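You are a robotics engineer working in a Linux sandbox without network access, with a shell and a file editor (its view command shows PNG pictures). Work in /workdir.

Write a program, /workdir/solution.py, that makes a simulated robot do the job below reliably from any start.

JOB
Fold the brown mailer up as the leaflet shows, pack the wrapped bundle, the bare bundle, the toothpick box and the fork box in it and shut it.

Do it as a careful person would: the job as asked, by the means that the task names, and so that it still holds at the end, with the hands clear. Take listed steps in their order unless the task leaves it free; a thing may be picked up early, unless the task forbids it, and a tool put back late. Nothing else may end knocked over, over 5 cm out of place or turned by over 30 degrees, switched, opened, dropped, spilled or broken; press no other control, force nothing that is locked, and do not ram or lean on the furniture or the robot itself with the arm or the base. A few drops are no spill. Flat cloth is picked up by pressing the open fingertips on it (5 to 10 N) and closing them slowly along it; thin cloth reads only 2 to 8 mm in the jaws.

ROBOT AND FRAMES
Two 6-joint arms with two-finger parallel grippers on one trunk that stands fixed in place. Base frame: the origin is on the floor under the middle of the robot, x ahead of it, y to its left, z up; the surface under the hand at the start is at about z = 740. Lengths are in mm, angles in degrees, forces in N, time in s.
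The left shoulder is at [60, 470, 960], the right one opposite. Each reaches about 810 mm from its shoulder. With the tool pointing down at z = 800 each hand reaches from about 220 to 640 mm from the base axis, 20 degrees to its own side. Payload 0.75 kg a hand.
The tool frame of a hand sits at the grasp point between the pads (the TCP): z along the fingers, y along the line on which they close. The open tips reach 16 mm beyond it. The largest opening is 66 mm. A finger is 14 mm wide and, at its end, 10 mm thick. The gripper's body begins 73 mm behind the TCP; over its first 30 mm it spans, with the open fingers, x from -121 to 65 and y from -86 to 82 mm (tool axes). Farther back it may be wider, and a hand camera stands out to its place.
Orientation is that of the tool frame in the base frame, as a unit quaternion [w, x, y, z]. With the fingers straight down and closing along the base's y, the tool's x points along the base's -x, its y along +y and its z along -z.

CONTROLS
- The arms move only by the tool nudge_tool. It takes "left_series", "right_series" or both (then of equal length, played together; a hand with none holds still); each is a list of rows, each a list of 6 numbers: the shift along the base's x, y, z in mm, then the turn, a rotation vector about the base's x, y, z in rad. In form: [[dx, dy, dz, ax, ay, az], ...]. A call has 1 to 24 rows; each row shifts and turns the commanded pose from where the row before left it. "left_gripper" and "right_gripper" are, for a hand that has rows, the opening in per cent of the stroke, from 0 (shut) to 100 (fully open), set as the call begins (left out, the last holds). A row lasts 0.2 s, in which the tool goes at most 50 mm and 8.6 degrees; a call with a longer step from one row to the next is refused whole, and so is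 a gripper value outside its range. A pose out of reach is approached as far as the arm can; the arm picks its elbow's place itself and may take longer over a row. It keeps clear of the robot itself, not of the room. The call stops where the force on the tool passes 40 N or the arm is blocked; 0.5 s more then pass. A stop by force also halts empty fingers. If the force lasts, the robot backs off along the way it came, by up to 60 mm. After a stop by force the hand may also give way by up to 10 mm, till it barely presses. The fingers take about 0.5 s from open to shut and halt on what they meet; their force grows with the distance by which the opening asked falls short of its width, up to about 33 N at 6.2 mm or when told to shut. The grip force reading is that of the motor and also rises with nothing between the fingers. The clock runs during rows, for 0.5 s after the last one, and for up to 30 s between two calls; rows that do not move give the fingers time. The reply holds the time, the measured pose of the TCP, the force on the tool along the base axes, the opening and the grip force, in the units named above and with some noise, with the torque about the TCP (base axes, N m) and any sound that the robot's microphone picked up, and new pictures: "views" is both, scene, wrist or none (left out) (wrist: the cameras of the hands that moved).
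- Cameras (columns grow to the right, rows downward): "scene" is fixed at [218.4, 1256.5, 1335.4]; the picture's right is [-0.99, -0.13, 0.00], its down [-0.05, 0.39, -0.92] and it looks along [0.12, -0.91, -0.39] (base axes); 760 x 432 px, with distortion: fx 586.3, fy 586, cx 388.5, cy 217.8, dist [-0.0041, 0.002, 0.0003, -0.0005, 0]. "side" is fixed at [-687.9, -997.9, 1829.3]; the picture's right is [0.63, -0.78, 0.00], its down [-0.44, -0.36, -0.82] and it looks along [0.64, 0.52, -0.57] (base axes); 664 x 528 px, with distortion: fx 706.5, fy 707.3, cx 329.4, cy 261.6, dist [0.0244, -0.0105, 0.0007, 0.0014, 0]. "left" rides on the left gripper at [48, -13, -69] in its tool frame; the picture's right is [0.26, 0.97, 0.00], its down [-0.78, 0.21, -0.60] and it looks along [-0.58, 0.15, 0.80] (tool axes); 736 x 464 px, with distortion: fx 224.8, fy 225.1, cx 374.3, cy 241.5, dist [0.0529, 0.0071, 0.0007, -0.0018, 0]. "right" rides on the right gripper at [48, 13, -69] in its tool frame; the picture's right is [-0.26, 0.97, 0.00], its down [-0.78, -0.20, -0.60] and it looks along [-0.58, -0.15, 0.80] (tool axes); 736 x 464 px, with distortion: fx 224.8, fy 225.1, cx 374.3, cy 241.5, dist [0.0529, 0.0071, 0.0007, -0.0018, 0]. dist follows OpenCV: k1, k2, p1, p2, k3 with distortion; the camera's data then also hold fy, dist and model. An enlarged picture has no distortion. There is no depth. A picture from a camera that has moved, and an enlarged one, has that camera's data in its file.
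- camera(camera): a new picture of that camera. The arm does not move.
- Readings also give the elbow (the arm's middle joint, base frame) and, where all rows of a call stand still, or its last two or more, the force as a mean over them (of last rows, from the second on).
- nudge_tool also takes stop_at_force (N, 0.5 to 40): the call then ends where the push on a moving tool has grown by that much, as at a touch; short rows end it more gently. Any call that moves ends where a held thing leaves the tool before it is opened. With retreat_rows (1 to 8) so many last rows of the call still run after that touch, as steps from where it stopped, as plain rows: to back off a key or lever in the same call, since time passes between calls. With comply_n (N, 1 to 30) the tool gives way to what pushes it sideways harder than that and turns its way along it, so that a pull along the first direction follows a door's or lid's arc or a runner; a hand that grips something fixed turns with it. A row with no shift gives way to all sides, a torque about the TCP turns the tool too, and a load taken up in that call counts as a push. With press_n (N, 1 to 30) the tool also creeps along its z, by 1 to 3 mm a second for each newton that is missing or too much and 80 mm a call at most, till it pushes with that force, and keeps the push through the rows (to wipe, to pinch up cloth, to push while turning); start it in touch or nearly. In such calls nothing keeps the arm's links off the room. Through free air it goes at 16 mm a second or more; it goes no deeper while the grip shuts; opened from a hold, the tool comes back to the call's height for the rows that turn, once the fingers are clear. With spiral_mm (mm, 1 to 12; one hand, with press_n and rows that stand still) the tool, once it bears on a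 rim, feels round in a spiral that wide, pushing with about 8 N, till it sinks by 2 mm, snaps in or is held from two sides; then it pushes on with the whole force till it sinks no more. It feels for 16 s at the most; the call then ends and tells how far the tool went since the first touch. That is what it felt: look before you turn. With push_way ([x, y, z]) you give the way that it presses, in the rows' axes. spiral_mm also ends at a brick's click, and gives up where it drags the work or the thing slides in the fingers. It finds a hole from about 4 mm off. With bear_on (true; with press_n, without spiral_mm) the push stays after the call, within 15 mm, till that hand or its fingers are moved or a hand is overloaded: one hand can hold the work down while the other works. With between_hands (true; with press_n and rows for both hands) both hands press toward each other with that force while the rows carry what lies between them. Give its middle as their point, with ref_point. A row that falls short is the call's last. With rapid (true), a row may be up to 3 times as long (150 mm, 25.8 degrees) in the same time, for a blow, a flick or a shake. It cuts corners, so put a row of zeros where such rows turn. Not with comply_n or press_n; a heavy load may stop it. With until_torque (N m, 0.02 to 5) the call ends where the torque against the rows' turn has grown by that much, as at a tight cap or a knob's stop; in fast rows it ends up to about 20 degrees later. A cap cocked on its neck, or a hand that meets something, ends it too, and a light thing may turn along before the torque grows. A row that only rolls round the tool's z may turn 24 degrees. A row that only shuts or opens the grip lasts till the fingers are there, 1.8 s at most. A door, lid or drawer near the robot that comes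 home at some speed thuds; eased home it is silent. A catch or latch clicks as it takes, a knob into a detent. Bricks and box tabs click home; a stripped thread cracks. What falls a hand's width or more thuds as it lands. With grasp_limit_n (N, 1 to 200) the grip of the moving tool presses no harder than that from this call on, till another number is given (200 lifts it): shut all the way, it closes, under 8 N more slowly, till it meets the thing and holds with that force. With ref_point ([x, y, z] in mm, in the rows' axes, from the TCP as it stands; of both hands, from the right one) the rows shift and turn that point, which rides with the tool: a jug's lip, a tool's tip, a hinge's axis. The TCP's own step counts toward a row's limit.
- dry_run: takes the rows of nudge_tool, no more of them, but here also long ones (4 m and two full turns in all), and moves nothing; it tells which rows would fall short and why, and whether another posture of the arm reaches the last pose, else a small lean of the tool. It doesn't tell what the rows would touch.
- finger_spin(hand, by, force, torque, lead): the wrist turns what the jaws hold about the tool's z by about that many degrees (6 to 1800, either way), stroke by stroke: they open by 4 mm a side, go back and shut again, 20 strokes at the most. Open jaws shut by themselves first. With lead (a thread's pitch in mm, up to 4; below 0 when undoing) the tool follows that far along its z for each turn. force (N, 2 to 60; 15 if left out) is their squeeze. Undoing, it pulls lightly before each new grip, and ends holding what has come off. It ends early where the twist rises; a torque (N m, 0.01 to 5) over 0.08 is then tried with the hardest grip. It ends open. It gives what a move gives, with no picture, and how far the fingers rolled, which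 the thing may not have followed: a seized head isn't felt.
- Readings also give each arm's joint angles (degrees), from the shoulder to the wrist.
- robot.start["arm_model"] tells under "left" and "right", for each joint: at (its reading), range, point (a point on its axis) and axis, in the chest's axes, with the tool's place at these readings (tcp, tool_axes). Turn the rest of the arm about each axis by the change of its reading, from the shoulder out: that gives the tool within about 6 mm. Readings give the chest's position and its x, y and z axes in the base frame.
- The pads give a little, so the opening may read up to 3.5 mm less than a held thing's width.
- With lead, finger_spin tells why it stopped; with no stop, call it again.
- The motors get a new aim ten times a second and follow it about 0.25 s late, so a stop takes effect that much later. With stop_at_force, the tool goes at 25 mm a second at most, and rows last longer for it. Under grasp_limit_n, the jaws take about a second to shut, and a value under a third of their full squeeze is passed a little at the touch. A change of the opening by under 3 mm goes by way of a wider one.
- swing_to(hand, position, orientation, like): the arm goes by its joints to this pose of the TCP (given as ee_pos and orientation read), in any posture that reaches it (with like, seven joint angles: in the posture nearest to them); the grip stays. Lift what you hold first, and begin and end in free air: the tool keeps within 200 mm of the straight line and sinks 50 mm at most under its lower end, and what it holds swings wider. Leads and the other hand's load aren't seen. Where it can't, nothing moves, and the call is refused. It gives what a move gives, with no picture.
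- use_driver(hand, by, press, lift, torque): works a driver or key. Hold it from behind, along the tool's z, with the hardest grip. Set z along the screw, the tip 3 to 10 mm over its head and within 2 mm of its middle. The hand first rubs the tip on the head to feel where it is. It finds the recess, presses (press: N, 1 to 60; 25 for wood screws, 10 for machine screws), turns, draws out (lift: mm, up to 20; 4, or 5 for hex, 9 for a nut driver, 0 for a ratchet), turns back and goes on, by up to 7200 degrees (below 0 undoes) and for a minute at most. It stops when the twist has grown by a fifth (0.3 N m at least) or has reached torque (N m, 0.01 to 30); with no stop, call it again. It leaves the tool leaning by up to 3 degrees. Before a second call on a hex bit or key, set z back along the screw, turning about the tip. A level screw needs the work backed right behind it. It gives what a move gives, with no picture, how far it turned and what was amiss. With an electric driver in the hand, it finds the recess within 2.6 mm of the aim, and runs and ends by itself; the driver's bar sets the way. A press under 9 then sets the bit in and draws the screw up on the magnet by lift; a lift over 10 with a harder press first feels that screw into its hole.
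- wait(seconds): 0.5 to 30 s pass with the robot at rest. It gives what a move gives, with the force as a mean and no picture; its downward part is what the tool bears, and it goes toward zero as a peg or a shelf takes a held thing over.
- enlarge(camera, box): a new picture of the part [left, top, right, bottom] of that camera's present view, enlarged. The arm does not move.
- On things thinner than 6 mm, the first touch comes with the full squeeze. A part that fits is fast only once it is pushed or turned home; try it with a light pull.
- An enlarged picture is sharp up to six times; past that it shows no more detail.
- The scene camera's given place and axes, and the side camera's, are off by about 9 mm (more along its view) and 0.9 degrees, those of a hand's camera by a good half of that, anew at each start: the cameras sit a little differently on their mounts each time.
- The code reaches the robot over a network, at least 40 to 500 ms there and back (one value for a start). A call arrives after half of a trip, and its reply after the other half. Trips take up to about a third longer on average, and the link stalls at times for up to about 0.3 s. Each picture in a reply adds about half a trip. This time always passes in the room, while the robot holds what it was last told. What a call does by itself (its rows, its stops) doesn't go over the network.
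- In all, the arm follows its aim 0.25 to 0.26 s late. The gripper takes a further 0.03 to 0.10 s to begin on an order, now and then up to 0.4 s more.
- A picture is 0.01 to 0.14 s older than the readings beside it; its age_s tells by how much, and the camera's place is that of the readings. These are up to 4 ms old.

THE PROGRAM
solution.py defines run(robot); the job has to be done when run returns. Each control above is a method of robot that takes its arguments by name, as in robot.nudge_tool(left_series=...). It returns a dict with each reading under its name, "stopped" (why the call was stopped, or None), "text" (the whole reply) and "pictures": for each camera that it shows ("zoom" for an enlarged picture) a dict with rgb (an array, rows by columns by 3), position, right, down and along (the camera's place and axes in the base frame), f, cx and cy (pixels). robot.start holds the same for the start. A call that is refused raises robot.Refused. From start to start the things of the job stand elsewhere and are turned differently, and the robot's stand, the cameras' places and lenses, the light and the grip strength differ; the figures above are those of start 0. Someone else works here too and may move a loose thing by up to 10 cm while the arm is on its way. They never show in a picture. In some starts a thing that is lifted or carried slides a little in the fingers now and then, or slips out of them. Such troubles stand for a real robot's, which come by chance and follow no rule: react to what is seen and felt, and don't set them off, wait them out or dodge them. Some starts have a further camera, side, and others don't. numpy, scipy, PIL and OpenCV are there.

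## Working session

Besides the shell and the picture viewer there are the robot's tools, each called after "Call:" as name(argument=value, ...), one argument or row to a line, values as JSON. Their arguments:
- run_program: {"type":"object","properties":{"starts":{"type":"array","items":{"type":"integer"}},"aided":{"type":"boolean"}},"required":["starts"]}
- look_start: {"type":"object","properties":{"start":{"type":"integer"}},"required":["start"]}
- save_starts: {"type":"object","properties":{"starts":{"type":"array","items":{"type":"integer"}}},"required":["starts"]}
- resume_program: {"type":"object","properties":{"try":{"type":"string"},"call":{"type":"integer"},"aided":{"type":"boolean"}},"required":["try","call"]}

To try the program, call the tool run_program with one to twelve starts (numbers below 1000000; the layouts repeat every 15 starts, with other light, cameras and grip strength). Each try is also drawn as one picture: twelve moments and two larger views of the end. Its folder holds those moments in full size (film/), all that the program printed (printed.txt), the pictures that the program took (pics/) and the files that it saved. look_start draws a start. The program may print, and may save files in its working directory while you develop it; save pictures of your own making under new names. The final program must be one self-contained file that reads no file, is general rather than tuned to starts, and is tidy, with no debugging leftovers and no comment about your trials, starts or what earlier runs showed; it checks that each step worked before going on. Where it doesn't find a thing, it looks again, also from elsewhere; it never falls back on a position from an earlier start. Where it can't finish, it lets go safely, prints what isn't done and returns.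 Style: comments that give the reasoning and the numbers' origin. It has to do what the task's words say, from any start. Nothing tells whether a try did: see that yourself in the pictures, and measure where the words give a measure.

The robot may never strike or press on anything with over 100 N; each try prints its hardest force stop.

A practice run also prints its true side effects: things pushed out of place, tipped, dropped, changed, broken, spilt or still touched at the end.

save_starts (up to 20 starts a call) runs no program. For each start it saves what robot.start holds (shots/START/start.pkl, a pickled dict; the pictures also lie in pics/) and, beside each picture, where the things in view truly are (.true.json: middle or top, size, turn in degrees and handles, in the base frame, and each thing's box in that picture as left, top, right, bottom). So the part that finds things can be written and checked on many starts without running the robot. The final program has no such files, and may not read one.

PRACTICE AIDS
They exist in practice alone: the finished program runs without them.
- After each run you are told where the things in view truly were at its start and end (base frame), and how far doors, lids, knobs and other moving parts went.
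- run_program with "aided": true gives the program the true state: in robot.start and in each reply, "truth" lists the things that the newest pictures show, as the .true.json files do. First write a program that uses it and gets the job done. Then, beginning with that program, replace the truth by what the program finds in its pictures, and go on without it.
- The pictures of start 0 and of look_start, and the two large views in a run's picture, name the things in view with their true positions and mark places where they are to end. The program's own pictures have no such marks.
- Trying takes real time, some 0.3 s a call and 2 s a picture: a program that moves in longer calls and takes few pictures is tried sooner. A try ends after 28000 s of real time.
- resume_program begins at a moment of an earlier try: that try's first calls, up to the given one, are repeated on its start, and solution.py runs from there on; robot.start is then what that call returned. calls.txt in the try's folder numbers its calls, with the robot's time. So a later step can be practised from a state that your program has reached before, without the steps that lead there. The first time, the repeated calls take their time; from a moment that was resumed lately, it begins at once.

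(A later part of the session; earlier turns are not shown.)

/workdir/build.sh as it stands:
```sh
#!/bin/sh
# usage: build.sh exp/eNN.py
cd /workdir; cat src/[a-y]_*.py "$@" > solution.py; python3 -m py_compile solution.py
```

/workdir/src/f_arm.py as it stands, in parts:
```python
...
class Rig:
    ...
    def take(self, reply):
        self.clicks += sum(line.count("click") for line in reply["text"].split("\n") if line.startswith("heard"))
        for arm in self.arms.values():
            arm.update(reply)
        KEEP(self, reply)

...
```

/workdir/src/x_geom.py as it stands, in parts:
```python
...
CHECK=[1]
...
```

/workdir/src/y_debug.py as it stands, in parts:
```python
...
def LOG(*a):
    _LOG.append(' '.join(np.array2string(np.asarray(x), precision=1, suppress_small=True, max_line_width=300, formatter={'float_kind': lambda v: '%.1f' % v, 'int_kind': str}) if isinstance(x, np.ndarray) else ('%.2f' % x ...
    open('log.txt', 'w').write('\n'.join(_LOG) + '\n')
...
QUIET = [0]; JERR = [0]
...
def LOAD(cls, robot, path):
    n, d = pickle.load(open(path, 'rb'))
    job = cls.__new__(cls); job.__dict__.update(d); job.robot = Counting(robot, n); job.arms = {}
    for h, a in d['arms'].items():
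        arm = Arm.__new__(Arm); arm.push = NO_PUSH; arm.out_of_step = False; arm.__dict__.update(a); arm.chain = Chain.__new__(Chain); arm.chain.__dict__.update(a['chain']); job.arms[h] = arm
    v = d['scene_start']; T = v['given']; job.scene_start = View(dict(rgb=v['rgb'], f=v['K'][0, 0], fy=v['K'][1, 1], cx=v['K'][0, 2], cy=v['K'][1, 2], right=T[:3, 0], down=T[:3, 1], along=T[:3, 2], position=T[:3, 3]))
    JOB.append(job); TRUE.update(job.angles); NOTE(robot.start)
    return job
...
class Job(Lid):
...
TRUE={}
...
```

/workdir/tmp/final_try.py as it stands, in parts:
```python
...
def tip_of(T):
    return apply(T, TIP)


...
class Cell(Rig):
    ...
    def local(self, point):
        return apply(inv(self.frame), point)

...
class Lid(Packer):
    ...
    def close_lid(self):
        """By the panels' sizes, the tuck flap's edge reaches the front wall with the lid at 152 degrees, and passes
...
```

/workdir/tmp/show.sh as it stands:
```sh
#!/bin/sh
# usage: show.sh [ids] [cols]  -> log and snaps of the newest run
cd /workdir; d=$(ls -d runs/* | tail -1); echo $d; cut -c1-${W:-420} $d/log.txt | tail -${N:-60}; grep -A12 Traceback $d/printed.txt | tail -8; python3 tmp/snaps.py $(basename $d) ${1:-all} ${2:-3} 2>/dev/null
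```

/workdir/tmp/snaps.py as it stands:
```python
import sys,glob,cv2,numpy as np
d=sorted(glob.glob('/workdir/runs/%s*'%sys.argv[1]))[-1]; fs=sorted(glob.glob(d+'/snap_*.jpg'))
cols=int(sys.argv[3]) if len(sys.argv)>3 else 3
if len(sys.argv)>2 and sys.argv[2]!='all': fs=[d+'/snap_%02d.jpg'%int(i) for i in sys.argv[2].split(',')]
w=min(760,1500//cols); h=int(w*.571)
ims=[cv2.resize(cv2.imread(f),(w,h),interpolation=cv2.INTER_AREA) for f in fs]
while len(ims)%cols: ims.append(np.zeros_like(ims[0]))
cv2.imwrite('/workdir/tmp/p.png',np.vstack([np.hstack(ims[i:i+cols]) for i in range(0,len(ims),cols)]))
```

View /workdir/tmp/v.png

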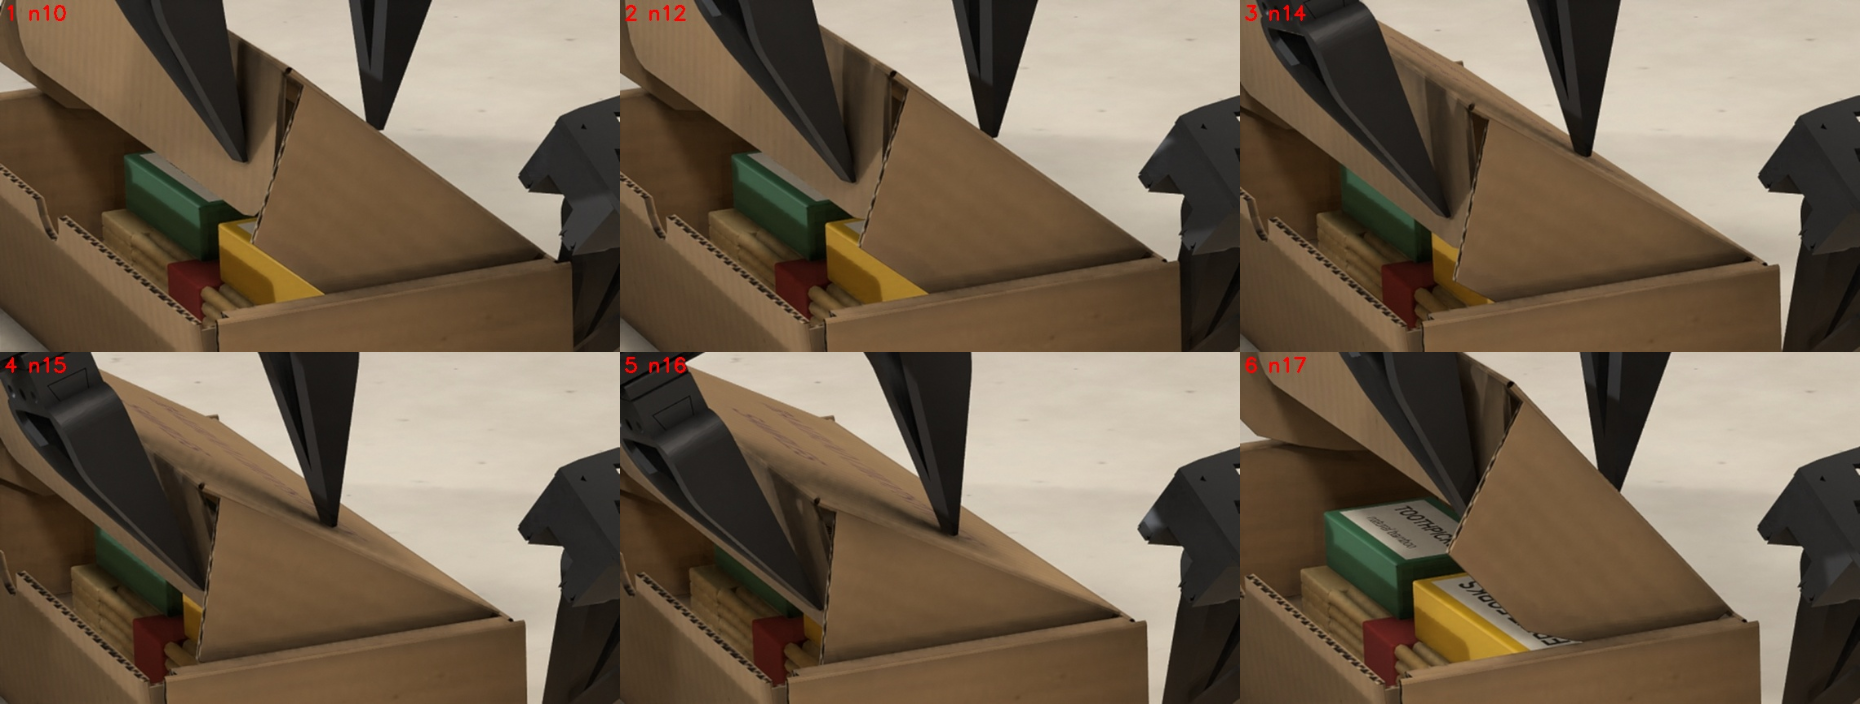

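View /workdir/tmp/v2.png

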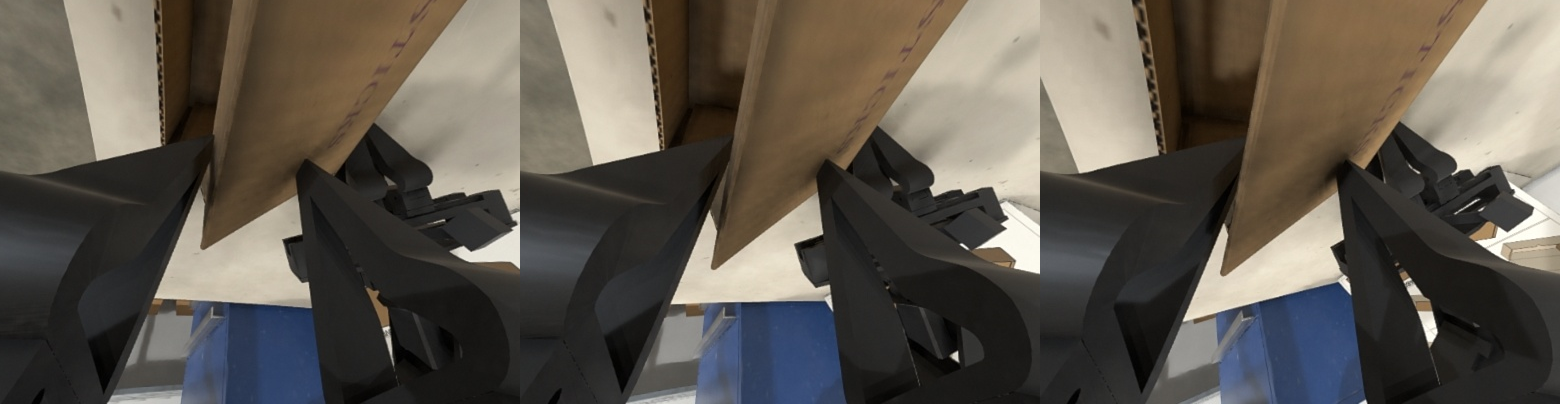

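```bash
cd /workdir && cat > exp/e93.py <<'E'


class Stop(Exception): pass
def go(robot):
    QUIET[0]=1; CHECK[0]=0
    j=LOAD(Job,robot,'/workdir/runs/091_start365/ck_418.pkl')
    lo=Job.lean_on; n=[0]
    def lean(s,paths,**k):
        lo(s,paths,**k); n[0]+=1
        if n[0] in (10,11):
            for i in range(7):
                r=s.robot.camera(camera='left'); s.take(r)
                LOG('  t=%.2f'%r['time_s'],s.local(tip_of(s.arms['left'].pose)),s.arms['left'].joints,s.arms['left'].opening,r['left_gripper_force'],np.round(s.arms['left'].force),'lid %.1f tuck %.1f'%(TRUE['lid'],TRUE['tuck']))
        if n[0]==11: raise Stop()
    Job.lean_on=lean
    try: j.close_lid()
    except Stop: pass
E
./build.sh exp/e93.py
```

```text
(no output)
```

Call:
resume_program(
  try="091_start365",
  call=418,
  aided=true,
)

```text
start 365: the program crashed; ended at 1289 s after 14 calls; force stops 0; side effects: sample box back is still touched; sample box flap is still touched; picture: runs/093_start365/film.png
truly, at the start (base frame, mm): brown mailer middle [380.0, 41.0, 741.0], turned -90.0 degrees; wrapped bundle middle [555.0, 271.0, 750.0], turned -117.0 degrees; brown mailer inside top [384.0, 41.0, 743.0], turned -90.0 degrees; bare bundle middle [467.0, -269.0, 750.0], turned -78.0 degrees; toothpick box middle [413.0, 426.0, 750.0], turned 31.0 degrees; fork box middle [370.0, -360.0, 750.0], turned -12.0 degrees; brown mailer left outer wall middle [379.0, 207.0, 741.0], turned to 0.0 degrees (shut 90.0, open 0.0); brown mailer left wall top middle [379.0, 239.0, 741.0], turned to 0.0 degrees (shut 90.0, open 0.0); brown mailer left inner wall middle [378.0, 270.0, 741.0], turned to 0.0 degrees (shut 90.0, open 0.0); brown mailer left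 front ear middle [296.0, 198.0, 741.0], turned to -0.0 degrees (shut 90.0, open 0.0); brown mailer left back ear middle [462.0, 200.0, 741.0], turned to 0.0 degrees (shut 90.0, open 0.0); brown mailer right inner wall middle [382.0, -188.0, 741.0], turned to 0.0 degrees (shut 90.0, open 0.0); brown mailer right wall top middle [382.0, -157.0, 741.0], turned to 0.0 degrees (shut 90.0, open 0.0); brown mailer right outer wall middle [382.0, -125.0, 741.0], turned to 0.0 degrees (shut 90.0, open 0.0); brown mailer right front ear middle [299.0, -118.0, 741.0], turned to -0.0 degrees (shut 90.0, open 0.0); brown mailer right back ear middle [464.0, -117.0, 741.0], turned to 0.0 degrees (shut 90.0, open 0.0)
truly, at the end (base frame, mm): brown mailer middle [361.0, 33.0, 741.0], turned -84.0 degrees; wrapped bundle middle [394.0, 40.0, 753.0], turned -173.0 degrees; brown mailer inside top [365.0, 33.0, 743.0], turned -84.0 degrees; bare bundle middle [361.0, 29.0, 753.0], turned 5.0 degrees; toothpick box middle [371.0, 96.0, 773.0], turned -83.0 degrees; fork box middle [382.0, -9.0, 773.0], turned 97.0 degrees; brown mailer right lid wing middle [371.0, -93.0, 814.0], turned to 89.8 degrees (shut 90.0, open 0.0); brown mailer right wall top middle [374.0, -101.0, 799.0], turned to 90.0 degrees (shut 90.0, open 0.0); brown mailer right inner wall middle [374.0, -97.0, 771.0], turned to 89.3 degrees (shut 90.0, open 0.0); brown mailer right outer wall middle [374.0, -104.0, 770.0], turned to 89.5 degrees (shut 90.0, open 0.0); brown mailer right front ear middle [340.0, -104.0, 771.0], turned to 89.4 degrees (shut 90.0, open 0.0); brown mailer tuck flap middle [325.0, 29.0, 837.0], turned to 117.2 degrees (shut 90.0, open 0.0); brown mailer lid middle [372.0, 34.0, 831.0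], turned to 52.2 degrees (shut 90.0, open 0.0); brown mailer back wall middle [416.0, 38.0, 770.0], turned to 91.3 degrees (shut 90.0, open 0.0); brown mailer front wall middle [303.0, 27.0, 770.0], turned to 84.1 degrees (shut 90.0, open 0.0); brown mailer left lid wing middle [346.0, 159.0, 814.0], turned to 87.9 degrees (shut 90.0, open 0.0)
truly, parts that move: brown mailer left outer wall turns from 90 (shut) to 0 (open) degrees: 0 at the start, 0 to 0 on the way, 0 at the end; brown mailer left wall top turns from 90 (shut) to 0 (open) degrees: 0 at the start, 0 to 89.2 on the way, 89.2 at the end; brown mailer left inner wall turns from 90 (shut) to 0 (open) degrees: 0 at the start, 0 to 90.1 on the way, 90.1 at the end; brown mailer left front ear turns from 90 (shut) to 0 (open) degrees: -0 at the start, -0 to -0 on the way, -0 at the end; brown mailer left back ear turns from 90 (shut) to 0 (open) degrees: 0 at the start, 0 to 0 on the way, 0 at the end; brown mailer right inner wall turns from 90 (shut) to 0 (open) degrees: 0 at the start, 0 to 89.3 on the way, 89.3 at the end; brown mailer right wall top turns from 90 (shut) to 0 (open) degrees: 0 at the start, 0 to 90 on the way, 90 at the end; brown mailer right outer wall turns from 90 (shut) to 0 (open) degrees: 0 at the start, 0 to 89.5 on the way, 89.5 at the end
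Traceback (most recent call last):
  File "solution.py", line 2223, in run
    try: go(robot)
         ~~^^^^^^^
  File "solution.py", line 2285, in go
    try: j.close_lid()
         ~~~~~~~~~~~^^
  File "solution.py", line 1994, in close_lid
    steer(self.on_tuck(angle, angle + 113, max(angle - 142.5, 4), deeper),
    ~~~~~^^^^^^^^^^^^^^^^^^^^^^^^^^^^^^^^^^^^^^^^^^^^^^^^^^^^^^^^^^^^^^^^^
  File "solution.py", line 1979, in steer
    self.lean_on({"left": (self.shifted(T, *strain), axes @ push), "right": (stop, hold)}, speed=25)
    ~~~~~~~~~~~~^^^^^^^^^^^^^^^^^^^^^^^^^^^^^^^^^^^^^^^^^^^^^^^^^^^^^^^^^^^^^^^^^^^^^^^^^^^^^^^^^^^^
  File "solution.py", line 2281, in lean
    r=s.robot.camera(camera='left'); s.take(r)
                                     ~~~~~~^^^
  File "solution.py", line 913, in take
    arm.update(reply)
    ~~~~~~~~~~^^^^^^^
  File "solution.py", line 843, in update
    self.joints = self.chain.inverse(read_pose(reply, self.name), reply[self.name + "_joint angles"][5] < 0)
                                     ~~~~~~~~~^^^^^^^^^^^^^^^^^^
  File "solution.py", line 139, in read_pose
    w, x, y, z = reply[hand + "_orientation"]
                 ~~~~~^^^^^^^^^^^^^^^^^^^^^^^
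KeyError: 'left_orientation'
```

```bash
cd /workdir && W=200 N=22 sh tmp/show.sh all 3
```

```text
runs/093_start365
 miss [0.6 0.8 1.3] strain [0.4 0.9] Rinner=89 Router=90 Rtop=90 Rwing=90 Rfront_ear=89 back=91 lid=35 Lwing=88 front=84 Ltop=89 tuck=61 Lfront_ear=89 Lback_ear=90 Louter=90 Linner=90 Rback_ear=90 | 3
 miss [0.0 1.0 -1.5] strain [0.4 -0.1] lid=38 tuck=63
 miss [-0.3 1.2 -2.4] strain [0.2 -1.7] lid=41 tuck=68 | 363,35,741/4/0
 miss [1.0 1.2 -2.5] strain [0.9 -3.5] lid=43 tuck=73
 miss [0.8 1.3 -1.9] strain [1.4 -4.8] lid=45 tuck=82
 miss [-0.8 1.8 -2.4] strain [0.9 -6.4] lid=46 tuck=93 | 362,34,742/5/0
 miss [-0.8 2.5 -2.1] strain [0.3 -7.9] lid=48 tuck=101
 miss [-1.2 3.2 -1.0] strain [-0.5 -8.6] lid=50 tuck=112 | 361,33,742/6/0
LOOK #429 0.005 [362.2 31.7] 5.0 err [1.6 1.0] -0.2 lid=53/50 tuck=110/114 Ltop=76/89 Linner=97/90 Rtop=83/90 Rinner=95/89 | tuck=114
 miss [1.2 3.1 0.6] strain [0.4 -8.2] lid=52 tuck=116 | 361,33,741/6/0
  File "solution.py", line 2223, in run
    try: go(robot)
         ~~^^^^^^^
  File "solution.py", line 2285, in go
    try: j.close_lid()
         ~~~~~~~~~~~^^
  File "solution.py", line 1994, in close_lid
    steer(self.on_tuck(angle, angle + 113, max(angle - 142.5, 4), deeper),
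```

```bash
cd /workdir; ls; ls src; cat src/l_lid.py
```

```text
__pycache__
bak
build.sh
exp
final.py
pics
runs
shots
solution.py
src
start0
tmp
a_math.py
b_kin.py
c_mailer.py
d_view.py
e_fit.py
e_shape.py
e_things.py
f_arm.py
g_calib.py
h_job.py
i_walls.py
j_sides.py
k_pack.py
l_lid.py
m_main.py
x_geom.py
y_debug.py
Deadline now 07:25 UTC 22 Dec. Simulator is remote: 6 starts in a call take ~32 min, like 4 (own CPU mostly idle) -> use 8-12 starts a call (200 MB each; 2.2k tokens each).
Run 078: 300, 302, 303 done; 301, 308 blank pushed 75 mm in the front lift; 305 box dragged while packing.
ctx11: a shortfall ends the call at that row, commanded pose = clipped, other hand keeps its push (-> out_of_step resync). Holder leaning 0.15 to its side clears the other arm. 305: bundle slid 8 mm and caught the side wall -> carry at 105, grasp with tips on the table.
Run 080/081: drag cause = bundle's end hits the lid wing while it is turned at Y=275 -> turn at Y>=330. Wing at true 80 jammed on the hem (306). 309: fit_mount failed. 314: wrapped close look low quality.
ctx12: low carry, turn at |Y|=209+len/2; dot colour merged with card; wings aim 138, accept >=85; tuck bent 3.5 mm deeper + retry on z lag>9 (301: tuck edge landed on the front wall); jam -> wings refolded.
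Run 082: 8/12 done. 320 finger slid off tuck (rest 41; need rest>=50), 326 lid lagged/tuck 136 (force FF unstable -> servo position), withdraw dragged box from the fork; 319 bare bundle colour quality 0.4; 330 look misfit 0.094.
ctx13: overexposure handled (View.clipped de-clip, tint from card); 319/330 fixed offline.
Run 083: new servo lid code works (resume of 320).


# ---------------------------------------------------------------------------
# Wings, tuck flap and lid
# ---------------------------------------------------------------------------
LID = TUCK_X - LID_X
HINGE = np.array([HALF_DEPTH, -98, WALL + CARD / 2])    # a point on the lid's crease, in line with the right fingers
FORK = 42.0     # an opening at which one finger is on the tuck flap while the other is over the lid


def spoke(angle):
    """A direction in the mailer's cross-section, counted from its X over the top. A shut lid points along 180."""
    return np.array([np.cos(np.radians(angle)), 0, np.sin(np.radians(angle))])


class Lid(Packer):
    def __init__(self, robot):
        super().__init__(robot)
        # A wing that rests at 80 degrees or less lands on the side wall's hem instead of going inside.
        self.wing_least = 85.0
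        self.wing_aims = dict.fromkeys(HANDS, 135.0)

    def overhang(self):
        """The X of the tuck flap's edge, which a hand over the mailer has to keep in front of."""
        return apply(panel_poses(np.eye(4), self.angles)["tuck"], (TUCK_END, 0, 0))[0]

    def hold_front(self, hand):
        """Holds the floor down in the strip that the packed things leave free at the front. Returns the way out."""
        T = self.at(hand, (-35, 0, CARD), (np.interp(self.overhang(), (0, 50), (0.08, -0.06)), -0.2, -1), EX)
        way_out = [T, raised(T, 68), self.shifted(T, min(0, self.overhang() - 50), 0, 85)]
        self.travel({hand: way_out[2]})
        self.move({hand: way_out[1]})
        self.hold_down(hand, T, 22.0)
        return way_out

    def wing_finger(self, hand, angle, gap=0.0):
        """The shut fingers' end against a wing's outer face, and the push that turns the wing. The lid and the back
        wall give elastically under that push, by up to 5 and 4 degrees, and the fingers follow them."""
        load = np.interp(angle, (0, 15, 45, 90, 135), (0, 0.6, 0.5, 0.2, -0.6))
        angles = {**self.angles, f"{hand} wing": angle, "lid": self.angles["lid"] + 8 * load,
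                  "back": self.angles["back"] + 6 * max(load, 0)}
        wing = panel_poses(self.frame, angles)[f"{hand} wing"]
        R = self.at(hand, (0, 0, 0), (np.interp(angle, (0, 135), (-0.35, 0.4)), -1, -0.3), EZ)[:3, :3]
        stout = np.abs(wing[:3, 2] @ R[:, :2]) @ (PAD_X, PAD_Y)
        place = apply(wing, (176, SIDE[hand] * (WING_Y + 36), -CARD / 2 - stout - gap))
        return pose(R, place - R @ TIP), wing[:3, 2] * np.interp(angle, (0, 15, 90, 135, 150), (0, 4, 3, 4, 6))

    def fold_wing(self, hand):
        rest, aim = self.angles[f"{hand} wing"], self.wing_aims[hand]
        self.park(hand)
        way_out = self.hold_front(other(hand))
        first = self.wing_finger(hand, rest, 14)[0]
        self.move({hand: [raised(first, 40) @ pose(p=(0, 0, -60)), first]}, grip={hand: 0}, free=[hand])
        self.move({hand: [self.wing_finger(hand, a) for a in steps(rest, aim, 10)]}, speed=40)
        self.wait(15)
        LOG(hand, "wing", aim, ANG(self.reply))
        self.move({hand: [self.wing_finger(hand, a)[0] for a in steps(aim, 68, 13)]}, speed=50)
        self.move({hand: self.back_off(hand, 60)}, speed=90)
        self.park(hand)
        self.move({other(hand): way_out}, speed=90)
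        self.park(other(hand))

    def measure_wing(self, name):
        """A folded wing's angle shows best from above the mailer's middle."""
        self.inspect({name: 87.0, "back": 88.0})
        self.park("right")
        self.travel({"left": self.at("left", (min(10, self.overhang() - 50), 0, 175), (0.36, -0.15, -1), EX)}, OPEN)
        self.look(["left"], {name: self.angles[name]})
        self.move({"left": self.shifted(self.arms["left"].goal, -60, 0, 0)})

    def make_wings(self):
        """A wing bent too far would stop the tuck flap, so each is brought up to its angle in passes."""
        for _ in range(4):
            for hand in ("right", "left"):
                name = f"{hand} wing"
                if self.angles[name] >= self.wing_least:
                    continue
                LOG("STEP", name, "t=%.0f" % self.reply["time_s"])
                self.attempt(partial(self.fold_wing, hand))
                self.measure_wing(name)
                if self.angles[name] > 55:      # else the fingers have slipped, and the aim was not at fault
                    more = (self.wing_least + 4 - self.angles[name]) / 0.6
                    self.wing_aims[hand] = min(self.wing_aims[hand] + more, 160)
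                SAVE(self, "")
        if min(self.angles[f"{hand} wing"] for hand in HANDS) < 80:
            raise Trouble("the lid's wings do not stay folded")

    def set_backstop(self):
        """Sets the right fingers' end on the table behind the back wall, so that the mailer can neither slide nor tip
        that way. The hand leans away from the lid and its wing."""
        def behind(gap=0.0, up=0.0):
            return self.at("right", (68 + gap, 103, 6.5 + up), (-0.5, -0.65, -1), (-0.42, -1, 0))
        self.travel({"right": self.shifted(behind(20, 15), 0, -70, 30)})
        self.move({"right": behind(14, 15)}, free=["right"])
        self.move({"right": [behind(0, 3), (behind(), -15 * EZ)]}, speed=25)

    def break_lid(self):
        """Pinches the tuck flap from the side and bends first its crease to 96 degrees, then the lid's to 54.
        They stay at about 54 and 32. Under 50, a finger could not push on the flap without sliding off."""
        def grip(lid, tuck, out=0.0):
            angles = {"lid": lid, "tuck": tuck, "back": max(self.angles["back"], np.interp(lid, (0, 15), (80, 90)))}
            return self.on("left", "tuck", angles, (TUCK_X + 28, 102 + out, 0), -EY, EX)
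        lid, tuck = self.angles["lid"], self.angles["tuck"]
        self.travel({"left": grip(lid, tuck, 45)}, 44)
        self.move({"left": grip(lid, tuck)}, speed=60)
        self.pinch("left")
        self.move({"left": [(grip(lid + s * (16 - lid), tuck + s * (96 - tuck)), -10 * EZ) for s in steps(0, 1, 0.1)]},
                  speed=50)
        LOG("tuck bent", ANG(self.reply))
        self.wait(10)
        self.move({"left": [(grip(a, np.interp(a, (16, 25, 54), (96, 82, 62))), -np.interp(a, (16, 40), (10, 5)) * EZ)
                            for a in steps(16, 54, 6)]}, speed=30)
        LOG("lid bent", ANG(self.reply))
        self.wait(12)
        self.move({"left": [grip(54 - 22 * s, 62 - 8 * s) for s in steps(0, 1, 0.2)]}, speed=50)
        self.set_grip("left", 22)
        self.move({"left": grip(32, 54, 50)}, speed=60)
        self.move({"left": self.at("left", (-50, 240, 190))})
        if not self.look(["left"], {"lid": 32.0, "tuck": 54.0}, tolerance=0.15) or self.angles["lid"] < 20:
            raise Halt("the lid has not stayed bent")
        SAVE(self, "broken")

    def fork(self, place, lean, tip):
        """The left hand with its jaws along X and its wrist toward the robot; `tip` is a point between the fingers'
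        ends, in mm from their middle toward the lid."""
        return self.at("left", place, (np.tan(np.radians(lean)), -0.15, -1), EY, TIP + tip * EY)

    def on_tuck(self, lid, tuck, lean, shift=0.0):
        """The near finger's end half way along the tuck flap's outer face; `lid` and `tuck` are their directions."""
        proud = CARD / 2 + PAD_Y * max(0, np.sin(np.radians(180 + lean - tuck)))
        place = HINGE + shift * EX + LID * spoke(lid) + 26 * spoke(tuck) - proud * spoke(tuck + 90)
        return self.fork(place, lean, -FORK / 2)

    def on_lid(self, lid, reach, lean):
        """The far finger's end on the lid, that far from the tuck flap's crease."""
        return self.fork(HINGE + (LID - reach) * spoke(lid) + CARD / 2 * spoke(lid - 90), lean, FORK / 2)

    def close_lid(self):
        """By the panels' sizes, the tuck flap's edge reaches the front wall with the lid at 152 degrees, and passes
        inside only if the flap is bent by over 98. So the near finger bends it to 102 while it draws the lid down,
        and to 113 over the wall. From 162 degrees on the wall holds the flap, and the far finger presses the lid."""
        stop, arm, axes = self.arms["right"].goal, self.arms["left"], self.frame[:3, :3]
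        lid = self.angles["back"] + self.angles["lid"]
        tuck, last = lid + self.angles["tuck"], np.clip(lid + 5, 142, 149)
        strain = np.zeros(3)

        def steer(T, push):
            """Goes to T, and aims the next move beyond its goal by most of what this one fell short."""
            hold = axes @ (-0.8 * max(0, push[0]), 0, -15)
            self.lean_on({"left": (self.shifted(T, *strain), axes @ push), "right": (stop, hold)}, speed=25)
            miss = (tip_of(T) - tip_of(arm.pose)) @ axes
            strain[:] = np.clip(strain + 0.7 * miss * (1, 0, 1), -18, 18)
            LOG(" miss", miss, "strain", strain[::2], ANG(self.reply))
        first = self.on_tuck(lid, tuck, 20, WALL * np.cos(np.radians(self.angles["back"])))
        self.move({"left": [self.at("left", (-50, 230, 220), across=EY), raised(first, 35)]},
                  speed=170, grip={"left": FORK}, free=["left"])
        self.move({"left": raised(first, 4)}, speed=40)
        for s in steps(0, 1, 0.125):
            angle = tuck + s * (last + 102 - tuck)
            steer(self.on_tuck(lid + s ** 0.6 * (last - lid), angle, 20 - 10 * s, 3 * s),
                  (2 + 4 * s) * spoke(angle + 90))
        self.look([], {"lid": last - self.angles["back"], "tuck": 100.0})     # the push may have moved the mailer
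        for deeper in (0, 4, 8):
            for angle in (last + 1, last + 2, *steps(last + 2, 162, 3.5)):
                steer(self.on_tuck(angle, angle + 113, max(angle - 142.5, 4), deeper),
                      6 * spoke(angle + 203) + np.interp(angle, (142, 150), (2, 5)) * spoke(angle + 90))
            LOG("crossed")
            # A hand that is held up by 15 mm has the flap's edge standing on the wall.
            if strain[2] > -15:
                break
        else:
            return
        for s in steps(0, 1, 0.25):
            steer(self.on_lid(162 + 10 * s, 42 - 14 * s, 19.5 * (1 - s)), 4 * (1 - s) * EX + 6 * spoke(252 + 10 * s))
        self.press_lid(self.local(apply(arm.pose, TIP + FORK / 2 * EY)), FORK / 2, 60)

    def press_lid(self, place, tip, opening):
        """Presses the lid down to the rim and holds it while its crease sets; friction keeps it there."""
        for z, force in ((place[2] - 2, 6), (60, 7), (58, 16)):
            self.lean_on({"left": (self.fork((*place[:2], z), 0, tip), -force * EZ)}, speed=20, grip={"left": opening})
        LOG("err", (tip_of(self.arms["left"].pose) - tip_of(self.arms["left"].goal)) @ self.frame[:3, :3], ANG(self.reply))
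        self.wait(30)

    def leave_lid(self):
        """Straight up, so that a lid that springs open again cannot catch on the fingers."""
        T = self.arms["left"].goal
        self.lean_on({"left": T}, speed=30)
        self.lean_on({"left": [raised(T, 20), self.shifted(T, -10, 0, TABLE + 175 - tip_of(T)[2])]}, speed=40)

    def shut_lid(self):
        """Goes on from whatever state the lid is in."""
        back, lid, tuck = (self.angles[name] for name in ("back", "lid", "tuck"))
        home = on_table(WORK_X, WORK_Y, WORK_YAW)
        self.park("left")
        if back + lid > 154 and lid + tuck > 160:       # the flap is inside the wall already
            self.travel({"left": self.fork((-20, -20, 125), 0, 0), "right": self.parked("right")})
            self.press_lid((-20, -20, 100), 0, 0)
            self.leave_lid()
            return
        if lid < 25:
            if tuck > 25:       # the flap was bent but not the lid: a wing has caught on a side wall
                self.wing_least += 4
                self.wing_aims = {hand: min(aim + 5, 160) for hand, aim in self.wing_aims.items()}
            self.line_up(home)
            self.make_wings()
        elif not self.lies_at(home, 20, 6):
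            self.line_up(home)
        self.set_backstop()
        stop = self.arms["right"].goal
        if self.angles["lid"] < 25 or self.angles["tuck"] < 47:
            self.break_lid()
        try:
            self.close_lid()
        finally:
            self.leave_lid()
        self.move({"right": [stop, self.shifted(stop, 8, -40, 25)]}, speed=30)
        self.move({"left": self.at("left", (-50, 230, 170), across=EY), "right": self.shifted(stop, 8, -130, 90)})

    def make_lid(self):
        """Within 6 degrees of level, the lid has its wings and its tuck flap inside."""
        # What is left if the step breaks off: the lid half in, sprung open again, or not yet bent.
        mishaps = [{"lid": lid, "tuck": tuck} for lid, tuck in ((70, 100), (48, 60), (10, 48))]
        self.until(lambda: self.angles["back"] + self.angles["lid"] > 174, self.shut_lid,
                   {"lid": 91.0, "tuck": 88.0}, mishaps, tries=5)
```

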